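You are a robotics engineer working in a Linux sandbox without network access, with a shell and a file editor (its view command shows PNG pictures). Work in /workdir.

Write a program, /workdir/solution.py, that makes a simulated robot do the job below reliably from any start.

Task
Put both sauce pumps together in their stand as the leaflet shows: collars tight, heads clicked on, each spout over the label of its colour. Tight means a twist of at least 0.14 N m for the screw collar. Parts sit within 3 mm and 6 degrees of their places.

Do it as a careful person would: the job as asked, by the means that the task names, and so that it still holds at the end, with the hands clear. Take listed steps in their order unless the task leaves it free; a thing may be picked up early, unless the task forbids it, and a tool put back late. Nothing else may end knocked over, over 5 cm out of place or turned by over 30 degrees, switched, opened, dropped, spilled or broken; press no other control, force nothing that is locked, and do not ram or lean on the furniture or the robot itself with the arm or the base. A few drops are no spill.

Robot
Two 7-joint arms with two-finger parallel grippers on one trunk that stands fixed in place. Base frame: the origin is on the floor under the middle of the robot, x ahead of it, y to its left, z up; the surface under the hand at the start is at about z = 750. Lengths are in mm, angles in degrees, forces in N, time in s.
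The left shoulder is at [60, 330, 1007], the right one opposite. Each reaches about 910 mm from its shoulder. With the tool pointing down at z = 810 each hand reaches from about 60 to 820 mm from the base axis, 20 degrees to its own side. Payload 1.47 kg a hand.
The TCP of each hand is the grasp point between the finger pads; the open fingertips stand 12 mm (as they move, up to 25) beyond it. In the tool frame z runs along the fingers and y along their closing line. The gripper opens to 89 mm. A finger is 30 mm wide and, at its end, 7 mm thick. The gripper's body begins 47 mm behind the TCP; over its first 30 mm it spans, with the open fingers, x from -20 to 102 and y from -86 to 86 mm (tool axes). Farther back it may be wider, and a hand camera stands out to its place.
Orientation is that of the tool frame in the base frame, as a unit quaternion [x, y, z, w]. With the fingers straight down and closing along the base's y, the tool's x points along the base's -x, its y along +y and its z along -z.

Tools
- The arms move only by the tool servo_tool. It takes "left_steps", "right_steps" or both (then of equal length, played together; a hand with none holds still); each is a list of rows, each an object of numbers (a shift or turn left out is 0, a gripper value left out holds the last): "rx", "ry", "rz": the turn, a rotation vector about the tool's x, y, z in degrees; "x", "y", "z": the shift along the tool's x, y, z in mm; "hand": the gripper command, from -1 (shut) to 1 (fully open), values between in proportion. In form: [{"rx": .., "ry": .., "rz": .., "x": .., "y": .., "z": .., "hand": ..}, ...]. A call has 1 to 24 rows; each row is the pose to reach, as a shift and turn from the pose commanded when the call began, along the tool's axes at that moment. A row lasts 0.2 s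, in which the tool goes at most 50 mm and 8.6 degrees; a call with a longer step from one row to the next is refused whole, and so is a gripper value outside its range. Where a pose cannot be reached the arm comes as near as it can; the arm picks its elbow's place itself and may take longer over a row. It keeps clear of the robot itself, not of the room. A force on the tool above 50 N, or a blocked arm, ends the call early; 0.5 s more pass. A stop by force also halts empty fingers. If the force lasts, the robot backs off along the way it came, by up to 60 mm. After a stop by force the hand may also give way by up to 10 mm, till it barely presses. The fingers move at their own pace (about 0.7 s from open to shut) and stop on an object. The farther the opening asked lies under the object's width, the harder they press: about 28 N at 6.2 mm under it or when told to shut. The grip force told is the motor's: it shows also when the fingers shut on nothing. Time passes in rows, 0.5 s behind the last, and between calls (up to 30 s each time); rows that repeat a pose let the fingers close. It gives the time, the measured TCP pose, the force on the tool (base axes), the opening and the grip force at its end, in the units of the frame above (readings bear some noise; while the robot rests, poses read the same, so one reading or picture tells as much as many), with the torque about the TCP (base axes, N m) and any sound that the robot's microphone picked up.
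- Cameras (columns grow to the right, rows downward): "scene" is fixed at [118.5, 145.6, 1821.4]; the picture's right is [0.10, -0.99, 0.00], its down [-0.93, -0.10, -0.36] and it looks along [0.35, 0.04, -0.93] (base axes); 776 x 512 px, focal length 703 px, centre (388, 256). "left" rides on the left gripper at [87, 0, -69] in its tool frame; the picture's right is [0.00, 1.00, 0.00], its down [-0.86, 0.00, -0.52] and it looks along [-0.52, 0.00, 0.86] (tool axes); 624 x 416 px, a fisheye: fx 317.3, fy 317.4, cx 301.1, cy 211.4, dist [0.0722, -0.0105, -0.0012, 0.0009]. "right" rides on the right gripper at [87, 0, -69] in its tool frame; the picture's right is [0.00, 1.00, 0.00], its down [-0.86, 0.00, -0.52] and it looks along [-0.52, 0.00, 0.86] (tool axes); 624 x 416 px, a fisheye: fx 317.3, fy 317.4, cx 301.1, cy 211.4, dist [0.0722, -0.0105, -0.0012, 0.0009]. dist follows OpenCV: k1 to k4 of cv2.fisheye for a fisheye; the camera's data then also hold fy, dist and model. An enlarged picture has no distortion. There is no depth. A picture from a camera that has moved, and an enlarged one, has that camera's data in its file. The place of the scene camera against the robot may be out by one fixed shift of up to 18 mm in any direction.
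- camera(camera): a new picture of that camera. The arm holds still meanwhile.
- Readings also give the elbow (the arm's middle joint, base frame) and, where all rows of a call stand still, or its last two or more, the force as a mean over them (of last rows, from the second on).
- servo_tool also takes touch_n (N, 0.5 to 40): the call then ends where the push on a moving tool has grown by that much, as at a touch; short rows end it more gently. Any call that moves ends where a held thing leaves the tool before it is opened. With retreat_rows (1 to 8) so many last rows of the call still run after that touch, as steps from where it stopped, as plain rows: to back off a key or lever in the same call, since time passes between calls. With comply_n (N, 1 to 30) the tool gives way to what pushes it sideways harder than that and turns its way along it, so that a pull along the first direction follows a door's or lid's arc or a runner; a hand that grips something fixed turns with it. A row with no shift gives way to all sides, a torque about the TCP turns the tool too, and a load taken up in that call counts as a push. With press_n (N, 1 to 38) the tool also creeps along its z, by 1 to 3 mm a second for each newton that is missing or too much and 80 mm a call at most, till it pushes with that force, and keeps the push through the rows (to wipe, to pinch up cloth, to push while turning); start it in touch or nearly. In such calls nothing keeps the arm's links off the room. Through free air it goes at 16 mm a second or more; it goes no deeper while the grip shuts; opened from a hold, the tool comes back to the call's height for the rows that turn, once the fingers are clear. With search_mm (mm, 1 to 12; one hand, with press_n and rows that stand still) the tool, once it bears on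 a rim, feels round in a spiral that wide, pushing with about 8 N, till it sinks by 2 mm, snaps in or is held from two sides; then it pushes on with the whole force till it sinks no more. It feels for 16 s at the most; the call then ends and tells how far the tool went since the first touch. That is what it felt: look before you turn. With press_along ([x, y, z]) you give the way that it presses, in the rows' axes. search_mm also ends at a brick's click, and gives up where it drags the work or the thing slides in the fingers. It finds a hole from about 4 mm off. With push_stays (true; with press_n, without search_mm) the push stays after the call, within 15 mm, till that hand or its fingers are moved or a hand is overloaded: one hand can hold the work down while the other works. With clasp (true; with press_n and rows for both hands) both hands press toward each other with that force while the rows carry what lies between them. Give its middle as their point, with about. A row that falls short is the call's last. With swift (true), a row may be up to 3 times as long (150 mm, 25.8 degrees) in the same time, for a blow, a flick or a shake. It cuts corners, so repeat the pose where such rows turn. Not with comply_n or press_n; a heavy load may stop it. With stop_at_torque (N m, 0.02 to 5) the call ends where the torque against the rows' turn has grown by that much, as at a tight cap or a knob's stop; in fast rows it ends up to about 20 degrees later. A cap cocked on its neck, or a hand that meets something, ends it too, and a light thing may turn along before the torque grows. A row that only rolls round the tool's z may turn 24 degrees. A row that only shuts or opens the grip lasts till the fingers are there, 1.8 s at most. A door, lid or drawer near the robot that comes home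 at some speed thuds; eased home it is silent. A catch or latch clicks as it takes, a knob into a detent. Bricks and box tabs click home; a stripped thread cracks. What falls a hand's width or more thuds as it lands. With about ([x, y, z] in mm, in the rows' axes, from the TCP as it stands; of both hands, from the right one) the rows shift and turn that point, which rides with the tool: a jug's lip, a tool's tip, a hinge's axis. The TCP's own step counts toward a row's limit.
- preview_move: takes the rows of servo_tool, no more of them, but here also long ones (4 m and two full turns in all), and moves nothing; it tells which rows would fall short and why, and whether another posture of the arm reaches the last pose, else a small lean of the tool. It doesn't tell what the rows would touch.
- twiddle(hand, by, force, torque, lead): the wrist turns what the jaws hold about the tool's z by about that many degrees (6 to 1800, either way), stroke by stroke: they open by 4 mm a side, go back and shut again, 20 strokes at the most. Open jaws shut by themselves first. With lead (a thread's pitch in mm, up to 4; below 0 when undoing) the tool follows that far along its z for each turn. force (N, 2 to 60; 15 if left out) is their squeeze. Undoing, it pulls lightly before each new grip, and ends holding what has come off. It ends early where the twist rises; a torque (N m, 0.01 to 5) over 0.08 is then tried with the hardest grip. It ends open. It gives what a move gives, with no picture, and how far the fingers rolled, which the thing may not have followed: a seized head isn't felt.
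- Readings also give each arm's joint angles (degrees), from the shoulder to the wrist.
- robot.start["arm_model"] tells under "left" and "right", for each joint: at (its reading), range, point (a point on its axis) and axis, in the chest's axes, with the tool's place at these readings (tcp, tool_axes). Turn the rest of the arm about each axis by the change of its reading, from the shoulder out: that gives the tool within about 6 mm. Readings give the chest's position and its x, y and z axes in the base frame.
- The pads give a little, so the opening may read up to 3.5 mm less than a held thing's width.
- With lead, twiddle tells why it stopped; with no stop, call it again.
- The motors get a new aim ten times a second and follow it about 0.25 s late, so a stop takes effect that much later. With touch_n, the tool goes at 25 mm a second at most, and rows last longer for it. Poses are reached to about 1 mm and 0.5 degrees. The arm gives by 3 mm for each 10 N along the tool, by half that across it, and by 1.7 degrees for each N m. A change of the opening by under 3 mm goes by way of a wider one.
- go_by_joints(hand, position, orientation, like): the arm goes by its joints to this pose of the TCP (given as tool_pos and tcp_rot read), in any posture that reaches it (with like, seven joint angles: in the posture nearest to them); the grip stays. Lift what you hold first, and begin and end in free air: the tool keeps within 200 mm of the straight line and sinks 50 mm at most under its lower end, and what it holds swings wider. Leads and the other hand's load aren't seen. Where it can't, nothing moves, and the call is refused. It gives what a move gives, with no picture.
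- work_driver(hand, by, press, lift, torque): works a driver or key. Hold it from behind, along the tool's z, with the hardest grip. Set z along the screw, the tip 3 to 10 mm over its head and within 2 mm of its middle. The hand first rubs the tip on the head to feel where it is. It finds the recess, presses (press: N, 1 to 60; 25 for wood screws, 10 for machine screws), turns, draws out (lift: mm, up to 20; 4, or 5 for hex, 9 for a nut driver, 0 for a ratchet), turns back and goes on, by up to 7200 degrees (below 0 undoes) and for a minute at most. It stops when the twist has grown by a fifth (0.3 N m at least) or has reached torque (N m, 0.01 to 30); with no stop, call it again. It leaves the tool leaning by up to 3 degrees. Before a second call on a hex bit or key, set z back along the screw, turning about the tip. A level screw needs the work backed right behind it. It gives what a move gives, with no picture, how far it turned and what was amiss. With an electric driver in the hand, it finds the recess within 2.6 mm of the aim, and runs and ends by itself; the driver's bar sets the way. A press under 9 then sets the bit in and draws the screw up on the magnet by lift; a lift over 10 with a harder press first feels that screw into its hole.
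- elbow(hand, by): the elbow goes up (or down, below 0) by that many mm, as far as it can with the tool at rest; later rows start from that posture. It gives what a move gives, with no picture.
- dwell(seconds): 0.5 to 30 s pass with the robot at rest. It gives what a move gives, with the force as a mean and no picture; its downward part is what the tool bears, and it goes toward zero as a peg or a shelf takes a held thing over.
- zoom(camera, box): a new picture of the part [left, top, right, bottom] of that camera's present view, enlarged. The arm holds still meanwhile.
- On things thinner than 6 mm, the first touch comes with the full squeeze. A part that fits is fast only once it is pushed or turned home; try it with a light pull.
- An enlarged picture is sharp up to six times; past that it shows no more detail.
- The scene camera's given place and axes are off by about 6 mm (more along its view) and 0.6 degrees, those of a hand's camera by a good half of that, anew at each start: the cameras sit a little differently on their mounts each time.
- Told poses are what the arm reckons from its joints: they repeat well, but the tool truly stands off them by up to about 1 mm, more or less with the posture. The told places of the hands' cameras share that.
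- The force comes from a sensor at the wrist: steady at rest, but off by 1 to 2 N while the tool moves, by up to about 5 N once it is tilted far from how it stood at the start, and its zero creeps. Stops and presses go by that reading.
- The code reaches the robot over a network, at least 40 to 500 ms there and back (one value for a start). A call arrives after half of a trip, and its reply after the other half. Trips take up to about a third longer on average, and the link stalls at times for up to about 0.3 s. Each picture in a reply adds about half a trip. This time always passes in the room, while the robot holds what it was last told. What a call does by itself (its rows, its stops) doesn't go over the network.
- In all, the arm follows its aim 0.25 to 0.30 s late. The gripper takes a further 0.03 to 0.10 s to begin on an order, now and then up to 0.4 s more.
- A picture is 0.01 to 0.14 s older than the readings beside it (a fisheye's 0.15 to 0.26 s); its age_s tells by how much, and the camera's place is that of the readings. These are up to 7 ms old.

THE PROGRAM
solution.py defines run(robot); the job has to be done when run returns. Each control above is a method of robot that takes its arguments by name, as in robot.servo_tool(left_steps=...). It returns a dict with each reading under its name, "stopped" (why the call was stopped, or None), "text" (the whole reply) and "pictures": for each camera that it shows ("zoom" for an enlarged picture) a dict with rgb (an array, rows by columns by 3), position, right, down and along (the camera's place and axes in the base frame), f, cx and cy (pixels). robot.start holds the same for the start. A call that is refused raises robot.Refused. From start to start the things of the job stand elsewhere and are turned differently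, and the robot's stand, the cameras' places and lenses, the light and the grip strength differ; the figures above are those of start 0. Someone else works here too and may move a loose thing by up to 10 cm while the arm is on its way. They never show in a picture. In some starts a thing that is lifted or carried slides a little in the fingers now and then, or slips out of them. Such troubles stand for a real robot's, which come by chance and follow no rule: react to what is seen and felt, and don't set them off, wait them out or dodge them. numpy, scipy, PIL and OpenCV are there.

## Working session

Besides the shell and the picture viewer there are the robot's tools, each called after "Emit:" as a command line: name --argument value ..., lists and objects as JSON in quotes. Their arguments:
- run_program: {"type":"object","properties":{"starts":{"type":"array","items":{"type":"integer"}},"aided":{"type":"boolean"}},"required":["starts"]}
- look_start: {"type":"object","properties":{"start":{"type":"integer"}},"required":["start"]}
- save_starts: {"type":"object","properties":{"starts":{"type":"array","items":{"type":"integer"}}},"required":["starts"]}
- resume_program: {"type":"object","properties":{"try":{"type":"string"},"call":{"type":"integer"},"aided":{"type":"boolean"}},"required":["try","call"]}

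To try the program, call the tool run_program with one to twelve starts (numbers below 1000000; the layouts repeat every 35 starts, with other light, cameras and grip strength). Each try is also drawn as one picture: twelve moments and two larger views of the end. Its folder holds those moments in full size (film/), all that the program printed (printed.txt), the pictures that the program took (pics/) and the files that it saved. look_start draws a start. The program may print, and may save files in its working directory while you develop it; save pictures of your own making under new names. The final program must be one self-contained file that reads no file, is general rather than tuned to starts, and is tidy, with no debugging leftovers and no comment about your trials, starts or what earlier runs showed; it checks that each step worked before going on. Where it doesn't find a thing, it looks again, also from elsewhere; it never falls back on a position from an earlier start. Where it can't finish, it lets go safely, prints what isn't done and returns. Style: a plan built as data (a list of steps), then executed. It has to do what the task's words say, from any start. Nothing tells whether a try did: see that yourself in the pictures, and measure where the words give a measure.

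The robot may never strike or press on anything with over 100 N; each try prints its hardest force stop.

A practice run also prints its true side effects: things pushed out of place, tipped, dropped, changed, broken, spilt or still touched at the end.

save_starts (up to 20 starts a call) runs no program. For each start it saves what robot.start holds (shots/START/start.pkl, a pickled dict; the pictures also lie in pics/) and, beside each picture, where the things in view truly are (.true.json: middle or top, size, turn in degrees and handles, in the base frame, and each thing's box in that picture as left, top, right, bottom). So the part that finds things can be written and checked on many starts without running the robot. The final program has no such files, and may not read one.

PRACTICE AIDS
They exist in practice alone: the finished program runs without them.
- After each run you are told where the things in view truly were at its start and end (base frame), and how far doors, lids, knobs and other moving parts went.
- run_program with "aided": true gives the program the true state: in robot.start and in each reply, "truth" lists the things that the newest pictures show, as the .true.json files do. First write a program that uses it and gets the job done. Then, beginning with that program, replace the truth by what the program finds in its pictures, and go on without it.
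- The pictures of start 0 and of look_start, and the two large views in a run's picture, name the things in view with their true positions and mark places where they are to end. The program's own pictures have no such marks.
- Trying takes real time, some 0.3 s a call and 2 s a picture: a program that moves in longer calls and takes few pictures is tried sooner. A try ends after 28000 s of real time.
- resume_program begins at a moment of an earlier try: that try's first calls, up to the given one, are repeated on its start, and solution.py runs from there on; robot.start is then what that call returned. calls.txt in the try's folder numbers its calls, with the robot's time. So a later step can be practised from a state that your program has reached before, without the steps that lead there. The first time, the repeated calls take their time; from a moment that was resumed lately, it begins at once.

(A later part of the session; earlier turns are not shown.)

```bash
cd /workdir; wc -l src/*; ls; cat build.py; cat exp/devlog.py
```

```text
    96 src/a_geom.py
    75 src/b_kin.py
   209 src/c_shapes.py
   241 src/d_hand.py
   147 src/e_fit.py
    67 src/f_calib.py
   113 src/g_volume.py
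   222 src/h_find.py
   174 src/i_scene.py
   235 src/j_plan.py
   464 src/k_skills.py
    63 src/l_main.py
  2106 total
build.py
dev.py
devlib.py
exp
lg.sh
mont.py
ortho0.py
pics
runs
shots
showfit.py
showrec.py
solution.py
src
src_v3
start0
t_a.py
t_cal.py
t_cloud.py
t_det.py
t_det0.py
t_det2.py
t_dist.py
t_fit1.py
t_head.py
t_jar.py
t_last.py
t_lean.py
t_m2.py
t_mat.py
t_meas.py
t_mem.py
t_peek.py
t_peek2.py
t_plan.py
t_plu.py
t_reach.py
t_refit.py
t_scene.py
t_spr2.py
t_spring.py
t_take.py
t_vol.py
truth.py
v
import sys,glob,os
# usage: build.py [letters] [extra files...]  -> solution.py
args=sys.argv[1:]
upto=args[0] if args else 'z'
txt=''.join(open(f).read() for f in sorted(glob.glob('/workdir/src/*.py')) if os.path.basename(f)[0]<=upto)
for f in args[1:]: txt+='\n\n'+open(f).read()
open('/workdir/solution.py','w').write(txt)
compile(txt,'solution.py','exec'); print(len(txt.splitlines()),'lines')
# ======================= development logging (not part of the final program)
import pickle, time, traceback
np.set_printoptions(precision=1, suppress=True, linewidth=220)
LOG=open('log.txt','w'); REC=dict(views=[],fits=[],scenes=[],states=[],truth=[]); ST=dict(clock=0,calls=0,depth=0,truth=[])
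NAMES={'pump stand':'stand','sauce jar':'jar','jar lid':'lid','pump barrel':'barrel','valve ball':'ball','pump spring':'spring','pump plunger':'plunger','screw collar':'collar','red pump head':'red head','green pump head':'green head'}
def log(*a): print(f"{ST['clock']:6.0f} #{ST['calls']:<4d}"+'  '*ST['depth'],*a,file=LOG,flush=True)
class Spy:
    def __init__(s,r): s._r=r; s.start=r.start; s.Refused=r.Refused
    def __getattr__(s,name):
        def call(**k):
            try: rep=getattr(s._r,name)(**k)
            except s.Refused as e:
                ST['calls']+=1; log('REFUSED',name,str(e)[:200]); raise
            ST['calls']+=1; ST['clock']=rep.get('clock',ST['clock'])
            if rep.get('truth') and name in('zoom','camera'): ST['truth']=rep['truth']
            extra=[l.replace("(left hand)","").replace("(right hand)","").replace("the force on the tool changed by as much as was asked","TOUCH").split("; the commanded pose")[0][:110] for l in rep['text'].split('\n') if l and not l.startswith(('left_','right_','chest','left joints','right joints','clock','pictures','truth'))]
            if name not in('zoom','dwell') and (extra or 'touch_n' in k):
                side=k.get('hand') or ('left' if 'left_steps' in k else 'right')
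                log('.',name,np.array(rep[side+'_tool_pos']),'F',np.array(rep[side+'_contact_force']),'gap',rep[side+'_finger_gap'],extra)
            return rep
        return call
def pack(p): return (p.kind.name,p.frame.copy(),p.belief)
def pack_scene(S): return dict(parts=[pack(p) for p in S.parts],stand=S.stand and pack(S.stand),loose=[pack(p) for p in S.loose],pumps={c:{n:pack(p) for n,p in d.items()} for c,d in S.pumps.items()},clutter=S.clutter.astype('f4'),mats=S.mats,area=S.area)
def vs_truth(p):
    c=[t for t in ST['truth'] if NAMES.get(t['name'])==p.kind.name]
    if not c: return ''
    t=min(c,key=lambda t:np.linalg.norm(p.middle-t['centre']))
    return f"err {p.middle-t['centre']} truetilt {t['tilt']}"
def hook(cls,name,before=None,after=None):
    f=getattr(cls,name)
    def g(*a,**k):
        if before:
            m=before(*a,**k)
            if m is not None: log(name,m)
        ST['depth']+=bool(before)
        try: r=f(*a,**k)
        finally: ST['depth']-=bool(before)
        if after: after(r,*a,**k)
        return r
    setattr(cls,name,g)
def _zoom(v,h,*a):
    v.index=len(REC['views']); REC['views'].append(dict(side=h.side,told=v.told,matrix=v.matrix,tool=v.tool,gap=v.gap,call=ST['calls'],load=h.load and pack(h.load),truth=ST['truth'],wide=a[1]==0.8))
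hook(Hand,'zoom',after=_zoom)
def _refit(r,w,part,views,slack,anchor=None,blockers=None):
    d=part.kind.displacement(part.frame,r.frame)
    REC['fits'].append(dict(guess=pack(part),result=pack(r),views=[v.index for v in views],slack=slack,anchor=anchor,held=blockers==(),blockers=[pack(p) for p in (w.scene.others(part) if blockers is None else blockers)],behind=[len(v.own_solids)>11 for v in views]))
    log(f"fit{len(REC['fits'])-1} v{views[-1].index} {'held ' if blockers==() else ''}{part.kind.name} b={r.belief:.2f} d={r.middle-part.middle} r={turn_of(d)} tilt {r.tilt:.1f}",vs_truth(r))
hook(Worker,'refit',after=_refit)
def _took(r,w,views,*a,**k):
    S=w.scene; REC['scenes'].append(dict(pack_scene(S),views=[v.index for v in views]))
    log(f"scene{len(REC['scenes'])-1} {len(views)} views:",' '.join(f"{p.kind.name[:3] if 'head' not in p.kind.name else p.kind.name[0]+'h'}:{p.belief:.1f}"+(f"(t{p.tilt:.0f})" if p.tilt>3 else '') for p in S.loose),'missing',{k.name:n for k,n in S.missing().items()})
hook(Worker,'take_in',after=_took)
_scrutinise=scrutinise
def scrutinise(part,views,blockers):
    r=_scrutinise(part,views,blockers)
    if views:
        REC['fits'].append(dict(guess=pack(part),result=pack(r),views=[v.index for v in views],slack=None,anchor=None,held=False,blockers=[pack(p) for p in blockers],behind=[False]*len(views)))
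        log(f"fit{len(REC['fits'])-1} v{views[-1].index} closer {r.kind.name} b={part.belief:.2f}>{r.belief:.2f} at {r.middle} tilt {r.tilt:.0f}",vs_truth(r))
    return r
hook(Worker,'look_round',before=lambda w,p:p)
hook(Fitter,'pick',before=lambda w,m:f"{m.part.kind.name} {m.part.middle} t{m.part.tilt:.0f} cost {m.cost:.1f} {m.hand.side} tilt {angle(m.tool[:3,2],-Z):.0f} yaw {yaw_of(m.tool):.0f} tip {carry(inverse(squared(m.part))@m.tool,[0,0,finger_tip(m.width)])} w{m.width}",after=lambda r,w,m:log('  gap',m.hand.gap,'sq',m.hand.squeeze))
hook(Fitter,'insert',before=lambda w,h,n,c,t:f"{n} {c} {t[:3,3]}")
hook(Fitter,'set_down',before=lambda w,h,f,**k:f"{f[:3,3]} tilt {angle(f[:3,2],Z):.0f}")
hook(Fitter,'let_go',before=lambda w,h,*a:f"foot {h.held[:3,3]}")
hook(Fitter,'bore_is_blue',before=lambda w,c:c,after=lambda r,w,c:log('blue',r))
hook(Scene,'install',before=lambda S,p,n,c:f"{n} {c} misfit {S.misfit(p,n,c)}")
hook(Fitter,'aim_spout',after=lambda r,w,c:log('spout',c,w.scene.misfit(w.scene.pumps[c]['head'],'head',c),'collar',w.scene.misfit(w.scene.pumps[c]['collar'],'collar',c)))
_carry_out=carry_out
def carry_out(f,step):
    REC['offsets']={h.side:h.lens.offset for h in f.hands}
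    REC['states'].append(dict(call=ST['calls'],step=step.words,scene=pack_scene(f.scene),parked=[h.parked for h in f.hands]))
    log('==',step.words); return _carry_out(f,step)
_print=print
def print(*a,**k):
    if 'file' not in k: log('!!',*a)
    _print(*a,**k)
_run=run
def run(robot):
    t0=time.time()
    try: _run(Spy(robot))
    except BaseException: log(traceback.format_exc()); raise
    finally:
        REC['lens']={s:{k:v for k,v in robot.start['pictures'][s].items()} for s in('left','right')}
        pickle.dump(REC,open('rec.pkl','wb')); _print('sim',ST['clock'],'real',round(time.time()-t0),'cpu',round(time.process_time()),'calls',ST['calls'],'views',len(REC['views']))
```

```bash
cd /workdir; cat src/a_geom.py src/b_kin.py src/c_shapes.py src/d_hand.py
```

```text
import contextlib
import copy
import functools
import itertools
import math
import operator
from dataclasses import dataclass, field

import cv2
import numpy as np
from scipy import ndimage, optimize, spatial
from scipy.sparse import csgraph
from scipy.spatial.transform import Rotation

# ---------------------------------------------------------------- geometry
# Lengths are in mm and angles in degrees.  A pose is a 4 x 4 matrix.

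X, Y, Z = np.eye(3)
inverse = np.linalg.inv


def unit(v):
    v = np.asarray(v, float)
    return v / np.maximum(np.linalg.norm(v, axis=-1, keepdims=True), 1e-12)


def pose(turn=None, place=(0, 0, 0)):
    out = np.eye(4)
    if turn is not None:
        out[:3, :3] = turn
    out[:3, 3] = place
    return out


def shift(x=0.0, y=0.0, z=0.0):
    return pose(None, (x, y, z))


def spin(axis, degrees):
    return pose(Rotation.from_rotvec(unit(axis) * degrees, degrees=True).as_matrix())


def nudge(six):
    """The pose made of a shift and a rotation vector."""
    return pose(Rotation.from_rotvec(six[3:], degrees=True).as_matrix(), six[:3])


def carry(frame, points):
    return np.asarray(points, float) @ frame[:3, :3].T + frame[:3, 3]


def moved(frame, by):
    """The pose shifted along the base's axes."""
    return shift(*by) @ frame


def turn_of(frame):
    return Rotation.from_matrix(frame[:3, :3]).as_rotvec(degrees=True)


def angle(a, b):
    return math.degrees(math.acos(np.clip(unit(a) @ unit(b), -1, 1)))


def yaw_of(frame):
    return math.degrees(math.atan2(frame[1, 0], frame[0, 0]))


def heading(degrees):
    return np.array([math.cos(math.radians(degrees)), math.sin(math.radians(degrees)), 0.0])


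def wrap(degrees, period=360.0):
    return (degrees + period / 2) % period - period / 2


def bend(source, target):
    """The least rotation that takes one direction to another."""
    axis = np.cross(unit(source), unit(target))
    if np.linalg.norm(axis) < 1e-9:
        axis = np.cross(source, X if abs(unit(source)[0]) < 0.9 else Y)
    return spin(axis, angle(source, target))


def upright(x, y, z, yaw=0.0):
    return shift(x, y, z) @ spin(Z, yaw)


def aligned(frame, axis=Z):
    """The pose, tipped about its origin till its z lies along the axis."""
    return pose((bend(frame[:3, 2], axis) @ frame)[:3, :3], frame[:3, 3])


def tool_pose(place, yaw, pitch=0.0):
    """Fingers down, the camera's side toward `yaw`, the fingers swung toward that side by `pitch`."""
    return upright(*place, yaw) @ spin(X, 180) @ spin(Y, pitch)


# ---------------------------------------------------------------- arm kinematics

class Chain:
    """One arm's joints, for many postures at once."""

    def __init__(self, model, chest):
        self.at = np.array(model["at"], float)
        self.low, self.high = np.array(model["range"], float).T
        self.points = carry(chest, model["point"])
        self.axes = unit(np.array(model["axis"], float) @ chest[:3, :3].T)
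        turn = Rotation.from_matrix(np.array(model["tool_axes"], float).T).as_matrix()
        self.tool = chest @ pose(turn, model["tcp"])
        self.shoulder = self.points[0]
        self.cross = np.array([np.cross(np.eye(3), a) for a in self.axes])

    def forward(self, joints):
        """The tool's poses, and each joint's place and axis."""
        turns = np.radians(np.atleast_2d(joints) - self.at)
        count = len(turns)
        turn, place = np.tile(np.eye(3), (count, 1, 1)), np.zeros((count, 3))
        points, axes = np.empty((count, 7, 3)), np.empty((count, 7, 3))
        for j, cross in enumerate(self.cross):
            points[:, j], axes[:, j] = turn @ self.points[j] + place, turn @ self.axes[j]
            sin, cos = np.sin(turns[:, j, None, None]), np.cos(turns[:, j, None, None])
            turn = turn @ (np.eye(3) + sin * cross + (1 - cos) * (cross @ cross))
            place = points[:, j] - turn @ self.points[j]
        frames = np.tile(np.eye(4), (count, 1, 1))
        frames[:, :3, :3], frames[:, :3, 3] = turn, place
        return frames @ self.tool, points, axes

    def plain_postures(self, targets):
        """Elbow up, the arm in the upright plane through the target, the wrist rolled to suit."""
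        joints = np.tile([0.0, 15, 0, 100, 0, 80, 0], (len(targets), 1))
        ahead = self.forward(joints[0])[0][0, :3, 3] - self.shoulder
        wrist = targets[:, :3, 3] - 200 * targets[:, :3, 2] - self.shoulder
        swing = np.degrees(np.arctan2(wrist[:, 1], wrist[:, 0]) - math.atan2(ahead[1], ahead[0]))
        joints[:, 0] = wrap(swing) * np.sign(self.axes[0, 2])
        tools, _, axes = self.forward(joints)
        rest = tools[:, :3, :3].transpose(0, 2, 1) @ targets[:, :3, :3]
        roll = np.degrees(np.arctan2(rest[:, 1, 0] - rest[:, 0, 1], rest[:, 0, 0] + rest[:, 1, 1]))
        joints[:, 6] = roll * np.sign(np.sum(axes[:, 6] * tools[:, :3, 2], axis=1))
        return joints

    def solve(self, targets, seeds=None, rounds=30):
        """Joint angles for the poses, and whether each is reached with room to spare."""
        targets = np.asarray(targets).reshape(-1, 4, 4)
        joints = self.plain_postures(targets) if seeds is None else np.array(seeds, float).reshape(-1, 7)
        low, high = self.low + JOINT_MARGIN, self.high - JOINT_MARGIN
        low[3] = ELBOW_LEAST
        for k in range(rounds + 1):
            joints = np.clip(joints, low, high)
            tools, points, axes = self.forward(joints)
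            miss = targets[:, :3, :3] @ tools[:, :3, :3].transpose(0, 2, 1)
            error = np.hstack([(targets[:, :3, 3] - tools[:, :3, 3]) / 300, Rotation.from_matrix(miss).as_rotvec()])
            if k == rounds:
                break
            jacobian = np.concatenate([np.cross(axes, tools[:, None, :3, 3] - points) / 300, axes], axis=2)
            freedom = np.clip(np.minimum(joints - low, high - joints) / 6, 0.02, 1)
            pull = np.zeros_like(joints)
            if k < rounds - 6:
                pull[:, 2] = -0.3 * np.radians(joints[:, 2])
                pull[:, 6] = -np.radians(joints[:, 6] - np.clip(joints[:, 6], low[6] + 10, high[6] - 10))
            weighted = jacobian * freedom[:, :, None]
            normal = jacobian.transpose(0, 2, 1) @ weighted + 2e-4 * np.eye(6)
            wanted = error - np.einsum("nji,nj->ni", jacobian, pull)
            step = pull + (weighted @ np.linalg.solve(normal, wanted[:, :, None]))[:, :, 0]
            joints = joints + np.degrees(step / np.maximum(1, np.abs(step).max(axis=1, keepdims=True) / 0.35))
        reached = np.abs(error).max(axis=1) < 2e-3
        return joints, reached


JOINT_MARGIN = 12.0
ELBOW_LEAST = 34.0


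# ---------------------------------------------------------------- shapes

class Shape:
    """A thing as convex solids, with the edges that a picture shows and spots that show its colour.

    An edge sample is a place, a direction and a radius: 0 for a sharp edge, else the outline of a tube.
    """

    SIDES = 12

    def __init__(self, step=3.0):
        self.step = step
        self.solids, self.edges = np.zeros((0, self.SIDES + 2, 4)), np.zeros((0, 7))
        self.skin, self.spots = np.zeros((0, 3)), {}

    def between(self, a, b, step=None):
        a, b = np.asarray(a, float), np.asarray(b, float)
        count = max(1, round(np.linalg.norm(b - a) / (step or self.step)))
        return a + (b - a) * ((np.arange(count) + 0.5) / count)[:, None]

    def curve(self, places, ways, radius=0.0):
        ways = np.broadcast_to(unit(ways), places.shape)
        for side in {radius, -radius}:
            self.edges = np.vstack([self.edges, np.column_stack([places, ways, np.full(len(places), side)])])
        return self

    def line(self, a, b, radius=0.0):
        return self.curve(self.between(a, b), np.subtract(b, a), radius)

    def outline(self, xs, ys, z, corner=0.0):
        for x, y in zip(xs, ys):
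            self.line((x, ys[0] + corner, z), (x, ys[1] - corner, z))
            self.line((xs[0] + corner, y, z), (xs[1] - corner, y, z))
        return self

    def ring(self, radius, z):
        spokes = circle(max(16, round(2 * math.pi * radius / self.step)))
        return self.curve(radius * spokes + z * Z, np.cross(Z, spokes))

    def solid(self, normals, points):
        planes = np.column_stack([normals, -np.sum(normals * points, axis=1)])
        self.solids = np.vstack([self.solids, np.resize(planes, (1, self.SIDES + 2, 4))])

    def block(self, xs, ys, zs, edges=True):
        low, high = np.array([xs, ys, zs], float).T
        self.solid(np.vstack([-np.eye(3), np.eye(3)]), np.repeat([low, high], 3, axis=0))
        grid = np.stack(np.meshgrid(*(np.linspace(a, b, math.ceil((b - a) / 5) + 1) for a, b in zip(low, high))), -1)
        self.skin = np.vstack([self.skin, grid[((grid == low) | (grid == high)).any(axis=-1)]])
        if edges:
            self.outline(xs, ys, zs[0]).outline(xs, ys, zs[1])
            for x, y in itertools.product(xs, ys):
                self.line((x, y, zs[0]), (x, y, zs[1]))
        return self

    def rod(self, radius, a, b, edges=True):
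        way = unit(np.subtract(b, a))
        spokes = carry(bend(Z, way), circle(self.SIDES))
        flats = a + spokes * radius * math.cos(math.pi / self.SIDES)
        self.solid(np.vstack([spokes, -way, way]), np.vstack([flats, a, b]))
        axis = np.vstack([a, self.between(a, b, 5), b])
        self.skin = np.vstack([self.skin, a, b, (axis[:, None] + radius * spokes).reshape(-1, 3)])
        return self.line(a, b, radius) if edges else self

    def post(self, radius, low, high, edges=True):
        return self.rod(radius, low * Z, high * Z, edges)

    def paint(self, colour, *places):
        self.spots[colour] = np.vstack(places)
        return self

    def middle(self):
        return (self.skin.min(axis=0) + self.skin.max(axis=0)) / 2

    def radius(self):
        return np.linalg.norm(self.skin - self.middle, axis=1).max()

    def corners(self):
        return self.skin[spatial.ConvexHull(self.skin).vertices]

    def solids_at(self, frame):
        return self.solids @ inverse(frame)


def circle(count):
    turns = np.arange(count) * 2 * math.pi / count
    return np.column_stack([np.cos(turns), np.sin(turns), np.zeros(count)])


def sleeve(radius, *heights):
    return np.vstack([radius * circle(10) + z * Z for z in heights])


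def lattice(xs, ys, zs):
    return np.array(list(itertools.product(xs, ys, zs)), float)


def hidden(points, eye, solids):
    """Which points a solid hides from the eye."""
    planes = solids.reshape(-1, 4).astype(np.float32)
    near = points.astype(np.float32) @ planes[:, :3].T + planes[:, 3] + 0.25
    far = planes[:, :3] @ eye.astype(np.float32) + planes[:, 3] + 0.25
    with np.errstate(divide="ignore", invalid="ignore"):
        crossing = near / (near - far)
    enters = np.where(near > 0, np.where(far < 0, crossing, 2), 0).reshape(len(points), *solids.shape[:2])
    leaves = np.where((near <= 0) & (far > 0), crossing, 1).reshape(enters.shape)
    return (enters.max(axis=2) < leaves.min(axis=2)).any(axis=1)


# Each part's frame has its origin in the middle of its foot, and z up as it sits in the pump.

def stand_shape():
    shape = Shape(6).block((-95, 95), (-62, -47), (0, 48), False).block((-95, 95), (47, 62), (0, 48), False)
    for xs in ((-95, -73), (-19, 19), (73, 95)):
        shape.block(xs, (-47, 47), (0, 48), False)
    shape.outline((-95, 95), (-62, 62), 48).outline((-95, 95), (-62, 62), 0)
    for xs in ((-73, -19), (19, 73)):
        shape.outline(xs, (-47, 47), 48)
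    for colour, xs in (("red", (-82, -10)), ("green", (10, 82))):
        shape.outline(xs, (-60, -50), 48).paint(colour, lattice(np.linspace(*xs, 9)[1:-1], [-55], [48]))
    return shape


def jar_shape():
    shape = Shape(5).block((-24, 24), (-44, 44), (0, 3), False)
    for side in (-1, 1):
        shape.block(sorted((23.5 * side, 26 * side)), (-43, 43), (0, 88), False)
        shape.block((-23, 23), sorted((43.5 * side, 46 * side)), (0, 88), False)
    for x, y in itertools.product((-22, 22), (-42, 42)):
        shape.line((x, y, 0), (x, y, 88), 4)
    shape.outline((-26, 26), (-46, 46), 0, 4).outline((-26, 26), (-46, 46), 88, 4)
    shape.outline((-23.5, 23.5), (-43.5, 43.5), 88, 3)
    shape.solid(np.vstack([-np.eye(3), np.eye(3)]), np.repeat([(-24, -44, 0), (24, 44, 87)], 3, axis=0))
    return shape.paint("white", lattice((-26, 26), (-30, 0, 30), (50, 78)), lattice((-12, 12), (-46, 46), (50, 78)),
                       lattice((-24.8, 24.8), (-30, -10, 10, 30), [88]), lattice((-12, 12), (-44.8, 44.8), [88]))


def lid_shape():
    shape = Shape(4).block((-27, 27), (-47, 47), (6, 14)).ring(14.3, 14).ring(14.3, 6)
    for side in (-1, 1):
        shape.block((-22.3, 22.3), sorted((18 * side, 42.4 * side)), (0, 6))
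        shape.block((-20, 20), sorted((19 * side, 23.3 * side)), (14, 18.6))
    return shape.paint("black", lattice((-20, 0, 20), (-40, -30, 30, 40), (0, 14)),
                       lattice((-21, 21), (-10, 10), (6, 14)))


def barrel_shape():
    shape = Shape().post(13.4, 2.5, 88).post(11, 0, 2.5, False).block((-18, 18), (-18, 18), (88, 92))
    shape.post(13.4, 92, 106).ring(13.4, 106).ring(11.3, 106).ring(13.4, 2.5)
    return shape.paint("steel", sleeve(13.4, 15, 35, 55, 75), lattice((-15, 15), (-15, 15), [92]))


def ball_shape():
    shape = Shape().post(5, 2.5, 11.5, False).post(7, 6.5, 7.5, False).post(2, 0, 14, False)
    shape.curve(np.tile(7 * Z, (16, 1)), circle(32)[:16], 7)
    return shape.paint("blue", sleeve(6.2, 3.5, 10.5), sleeve(3.2, 0.7, 13.3))


def spring_shape():
    shape = Shape().post(9.3, 0, 62, False)
    turns = np.arange(0, 9.5, 1 / 14)
    rise = np.interp(turns, (0, 0.75, 8.75, 9.5), (0.6, 1.8, 60.2, 61.4))
    coil = np.column_stack([8.7 * np.cos(2 * math.pi * turns), 8.7 * np.sin(2 * math.pi * turns), rise])
    shape.solids = shape.solids[:0]
    return shape.curve(coil, np.gradient(coil, axis=0), 0.63).paint("steel", coil[::3])


def plunger_shape():
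    shape = Shape(2.5).post(8.5, 0, 2.5, False).post(10.15, 2.5, 12).post(5, 12, 66).post(3.8, 66, 68, False)
    shape.ring(10.15, 2.5).ring(10.15, 7.5).ring(10.15, 12).ring(5, 66).ring(3.8, 68)
    return shape.paint("white", sleeve(5, 25, 40, 55), sleeve(7.8, 12), sleeve(2, 68))


def collar_shape():
    shape = Shape(2.5).post(18.7, 0, 14).post(18.2, 14, 16, False)
    shape.ring(18.7, 0).ring(14, 0).ring(18.2, 16).ring(5.5, 16)
    return shape.paint("black", sleeve(9, 16), sleeve(15, 0, 16), sleeve(18.7, 8))


def head_shape(colour):
    shape = Shape(2.5).post(13.9, 0, 19).post(16.45, 19, 23).ring(13.9, 0).ring(16.45, 19).ring(16.45, 23)
    shape.post(8, 23, 25, False).rod(4.05, (15, 0, 16), (49, 0, 16)).rod(4.05, (52, 0, 14), (59.5, 0, 5))
    return shape.paint(colour, sleeve(10, 0, 24), sleeve(14, 9), lattice((24, 34, 44), [0], (12, 20)),
                       lattice((24, 34, 44), (-4, 4), [16]))


def finger_tip(gap):
    """How far the fingertips stand beyond the grasp point."""
    return math.sqrt(55 ** 2 - (gap / 2 - 8.9) ** 2) - 30.04


@functools.lru_cache(maxsize=None)
def gripper_shape(gap):
    """The gripper, its camera and the wrist, in the tool's frame."""
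    half, tip = gap / 2, finger_tip(gap)
    shape = Shape()
    for side in (-1, 1):
        shape.block((-15, 15), sorted((side * half, side * (half + 7))), (tip - 40, tip), False)
        shape.block((-9, 9), sorted((side * half, side * (half + 13))), (tip - 40, tip - 9), False)
        knuckle, elbow = np.array([0, side * (half + 12), tip - 46]), (0, side * (47 + 0.75 * half), tip - 70)
        shape.rod(11, knuckle, elbow, False).rod(11, knuckle + 6 * Z, (0, side * 20, -70), False)
        shape.rod(10, elbow, (0, side * 35, -105), False)
    shape.block((-22, 30), (-52, 52), (-100, -47), False).block((-38, 38), (-52, 52), (-170, -100), False)
    shape.block((-57, -31), (-16, 16), (-118, -82), False).rod(12, (37, 0, -122), (85, 0, -92), False)
    return shape.block((74, 112), (-15, 15), (-100, -65), False).post(50, -340, -160, False)


# ---------------------------------------------------------------- pictures and hands

TABLE = 750.0
MAT = 758.0
OPEN_GAP = 88.7
SHADE = np.float32(1e-4)
MOUNT = pose(np.array([[0, 1, 0], [-0.8559, 0, -0.5171], [-0.5171, 0, 0.8559]]).T, (86.6, 0, -69.5))


WRIST, REACH = 245.0, 720.0  # the wrist lies so far behind the grasp point, and at most so far from the shoulder


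class Trouble(Exception):
    """A step did not work; `place` is where to look again."""

    def __init__(self, what, place=None):
        super().__init__(what)
        self.place = place


class Lost(Trouble):
    """A part has to be searched for all over the table."""


class Lens:
    """What is known of a hand's camera beyond its told place."""

    def __init__(self, data):
        self.matrix = np.array([[data["f"], 0, data["cx"]], [0, data["fy"], data["cy"]], [0, 0, 1]])
        self.dist = np.array(data["dist"], float)
        self.size = data["rgb"].shape[1::-1]
        self.offset = np.eye(4)

    def box(self, centre, half):
        """The fisheye's box that gives a zoom round a direction (both as tangents)."""
        corners = np.array([[[centre[0] + a * half, centre[1] + b * half] for a in (-1, 1) for b in (-0.6, 0.6)]])
        pixels = cv2.fisheye.distortPoints(corners, self.matrix, self.dist)[0]
        low = np.clip(pixels.min(axis=0), 0, np.array(self.size) - 24)
        high = np.clip(pixels.max(axis=0), low + 24, self.size)
        return [int(round(v)) for v in (*low, *high)]


class View:
    """An enlarged picture with its camera."""

    def __init__(self, data, lens, tool, gap):
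        self.rgb = np.ascontiguousarray(data["rgb"])
        turn = Rotation.from_matrix(np.array([data["right"], data["down"], data["along"]]).T).as_matrix()
        self.told = pose(turn, data["position"])
        self.matrix = np.array([[data["f"], 0, data["cx"] - 0.5], [0, data["f"], data["cy"] - 0.5], [0, 0, 1]])
        self.lens, self.tool, self.gap = lens, tool, gap

    @property
    def frame(self):
        return self.told @ self.lens.offset

    @property
    def eye(self):
        return self.frame[:3, 3]

    def shade(self):
        """The logarithm of the brightness, in steps of SHADE."""
        return (cv2.GaussianBlur(np.log(self.rgb.astype(np.float32) + 12), (0, 0), 0.7) / SHADE).astype(np.uint16)

    def own_solids(self):
        """What the camera sees of its own gripper."""
        return gripper_shape(round(self.gap)).solids_at(self.tool)[:11]

    def clear(self):
        """The pixels that the gripper leaves free."""
        height, width = self.rgb.shape[:2]
        pixels = lattice(np.arange(4, width, 8), np.arange(4, height, 8), [1])
        far = carry(self.frame, 300 * pixels @ inverse(self.matrix).T)
        free = ~hidden(far, self.eye, self.own_solids).reshape(-1, len(range(4, height, 8))).T
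        return cv2.resize(cv2.erode(free.astype(np.uint8), np.ones((5, 5))), (width, height))

    def behind(self, part):
        """This view, with a part that its hand holds in the way."""
        view = copy.copy(self)
        view.own_solids = np.vstack([self.own_solids, part.shape.solids_at(self.tool @ part.frame)])
        return view

    def plane_map(self, corner, z=TABLE):
        """From a 1 mm grid on a level plane to pixels."""
        grid = np.array([[1, 0, corner[0]], [0, 1, corner[1]], [0, 0, z], [0, 0, 1]])
        return self.matrix @ inverse(self.frame)[:3] @ grid

    def flatten(self, image, corner, size, z=TABLE):
        """An image of this view, laid on a level plane at 1 mm a pixel."""
        return cv2.warpPerspective(image, self.plane_map(corner, z), size, flags=cv2.INTER_LINEAR | cv2.WARP_INVERSE_MAP)

    def shows(self, points):
        pixels, depths = self.project(points)
        return (depths > 20) & ((pixels > 3) & (pixels < np.array(self.rgb.shape[1::-1]) - 4)).all(axis=-1)

    def project(self, points):
        """Pixels and depths of points in the base frame."""
        local = carry(inverse(self.frame), points) @ self.matrix.T
        return local[..., :2] / np.maximum(local[..., 2:], 1e-6), local[..., 2]


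class Hand:
    """One arm with its gripper and camera."""

    def __init__(self, robot, side):
        start = robot.start
        self.robot, self.side, self.outward = robot, side, 1 if side == "left" else -1
        chest = pose(np.array(start["chest axes"], float).T, start["chest position"])
        self.chain = Chain(start["arm_model"][side], chest)
        self.lens = Lens(start["pictures"][side])
        self.load, self.parked = None, False
        self.read(start)

    def read(self, reply):
        def value(name):
            return np.array(reply[f"{self.side}_{name}"], float)

        self.pose = pose(Rotation.from_quat(value("tcp_rot")).as_matrix(), value("tool_pos"))
        self.joints, self.force, self.moment = value("joint angles"), value("contact_force"), value("moment")
        self.gap, self.squeeze = float(value("finger_gap")), float(value("grip_force"))
        return reply

    def bearing(self, place):
        """The direction and level distance of a place from the shoulder."""
        x, y = place[:2] - self.chain.shoulder[:2]
        return math.degrees(math.atan2(y, x)), math.hypot(x, y)

    @property
    def held(self):
        """The load's pose in the base frame."""
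        return self.pose @ self.load.frame

    @property
    def body(self):
        """The corners of the gripper and its load, in the tool's frame."""
        return np.vstack([gripper_shape(18).corners] + ([self.load.corners] if self.load else []))

    def stretch(self, tools):
        """How far the wrist is from the shoulder."""
        return np.linalg.norm(tools[..., :3, 3] - WRIST * tools[..., :3, 2] - self.chain.shoulder, axis=-1)

    def above(self, tool, floor):
        """The pose raised till the gripper and its load clear a height, and drawn in to stay within reach."""
        tool = moved(tool, max(0, floor - carry(tool, self.body)[:, 2].min()) * Z)
        x, y, z = carry(tool, -WRIST * Z) - self.chain.shoulder
        excess = math.hypot(x, y) - math.sqrt((REACH - 12) ** 2 - z ** 2)
        return moved(tool, -max(0, excess) * unit((x, y, 0)))

    def checked(self, reply, may_stop=False):
        """Take in the reply to a move."""
        gap, stopped = self.gap, self.read(reply)["stopped"] or ""
        if self.load and ("left the tool" in stopped or self.gap < gap - 5):
            name, self.load = self.load.kind.name, None
            raise Trouble(f"the {name} slipped out of the fingers", self.pose[:3, 3])
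        if stopped and not may_stop:
            raise Trouble(f"the {self.side} arm was stopped: {stopped}", self.pose[:3, 3])
        return reply

    def servo(self, rows, **options):
        return self.checked(self.robot.servo_tool(**{f"{self.side}_steps": rows}, **options), bool(options))

    def rest(self, seconds=0.5):
        return self.checked(self.robot.dwell(seconds=seconds))

    def grip(self, gap):
        return self.servo([{"hand": float(np.clip(2 * gap / OPEN_GAP - 1, -1, 1))}])

    def follow(self, path, **options):
        """Go through poses that lie a row apart."""
        for first in range(0, len(path), 24):
            steps = inverse(self.pose) @ np.array(path[first:first + 24])
            rows = [dict(zip(ROW, map(float, (*step[:3, 3], *turn_of(step))))) for step in steps]
            reply = self.servo(rows, **options)
            if reply["stopped"]:
                break
        return reply

    def miss(self, target):
        """How far the tool is from a pose, a degree counting as a millimetre."""
        step = inverse(self.pose) @ target
        return np.linalg.norm([*step[:3, 3], *turn_of(step)])

    def glide(self, target, pace=30.0, **options):
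        """Go in a straight line."""
        return self.follow(straight(self.pose, target, pace), **options)

    def arc(self, joints, pace):
        """The poses, a row apart, on the way that turns all joints evenly."""
        frames = self.chain.forward(np.linspace(self.joints, joints, 160))[0]
        frames[:, :3, 3] += np.outer(np.linspace(1, 0, 160), self.pose[:3, 3] - frames[0, :3, 3])
        turns = Rotation.from_matrix(frames[:, :3, :3])
        effort = np.maximum(np.linalg.norm(np.diff(frames[:, :3, 3], axis=0), axis=1) / pace,
                            np.degrees((turns[:-1].inv() * turns[1:]).magnitude()) / TURN_PACE)
        marks = np.linspace(0, effort.sum(), math.ceil(effort.sum()) + 2)[1:]
        return frames[np.minimum(np.searchsorted(np.cumsum(effort), marks) + 1, 159)]

    def jump(self, target, joints):
        """Go by the joints; tells whether the robot found a way."""
        try:
            self.checked(self.robot.go_by_joints(
                hand=self.side, position=[float(v) for v in target[:3, 3]],
                orientation=[float(v) for v in Rotation.from_matrix(target[:3, :3]).as_quat()],
                like=[float(v) for v in joints]))
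        except self.robot.Refused:
            return False
        return True

    def zoom(self, centre, half):
        self.rest()
        reply = self.robot.zoom(camera=self.side, box=self.lens.box(centre, half))
        return View(reply["pictures"]["zoom"], self.lens, self.pose, self.gap)

    def look_at(self, points, margin=0.0):
        """An enlarged picture that takes in the points."""
        local = carry(inverse(self.pose @ MOUNT @ self.lens.offset), points).reshape(-1, 3)
        tangents = local[:, :2] / local[:, 2:]
        low, high = tangents.min(axis=0), tangents.max(axis=0)
        return self.zoom((low + high) / 2, max((high - low).max() / 2 + margin / local[:, 2].min(), 0.16))


ROW = ("x", "y", "z", "rx", "ry", "rz")
TURN_PACE = 7.0


def straight(start, target, pace):
    """The poses, a row apart, on the straight way between two."""
    step = inverse(start) @ target
    six = np.array([*step[:3, 3], *turn_of(step)])
    count = math.ceil(max(np.linalg.norm(six[:3]) / pace, np.linalg.norm(six[3:]) / TURN_PACE, 1))
    return [start @ nudge(six * k / count) for k in range(1, count + 1)]


def camera_pose(eye, yaw, pitch):
    """The tool's pose that puts the camera at the eye."""
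    tool = tool_pose((0, 0, 0), yaw, pitch)
    return moved(tool, eye - (tool @ MOUNT)[:3, 3])
```

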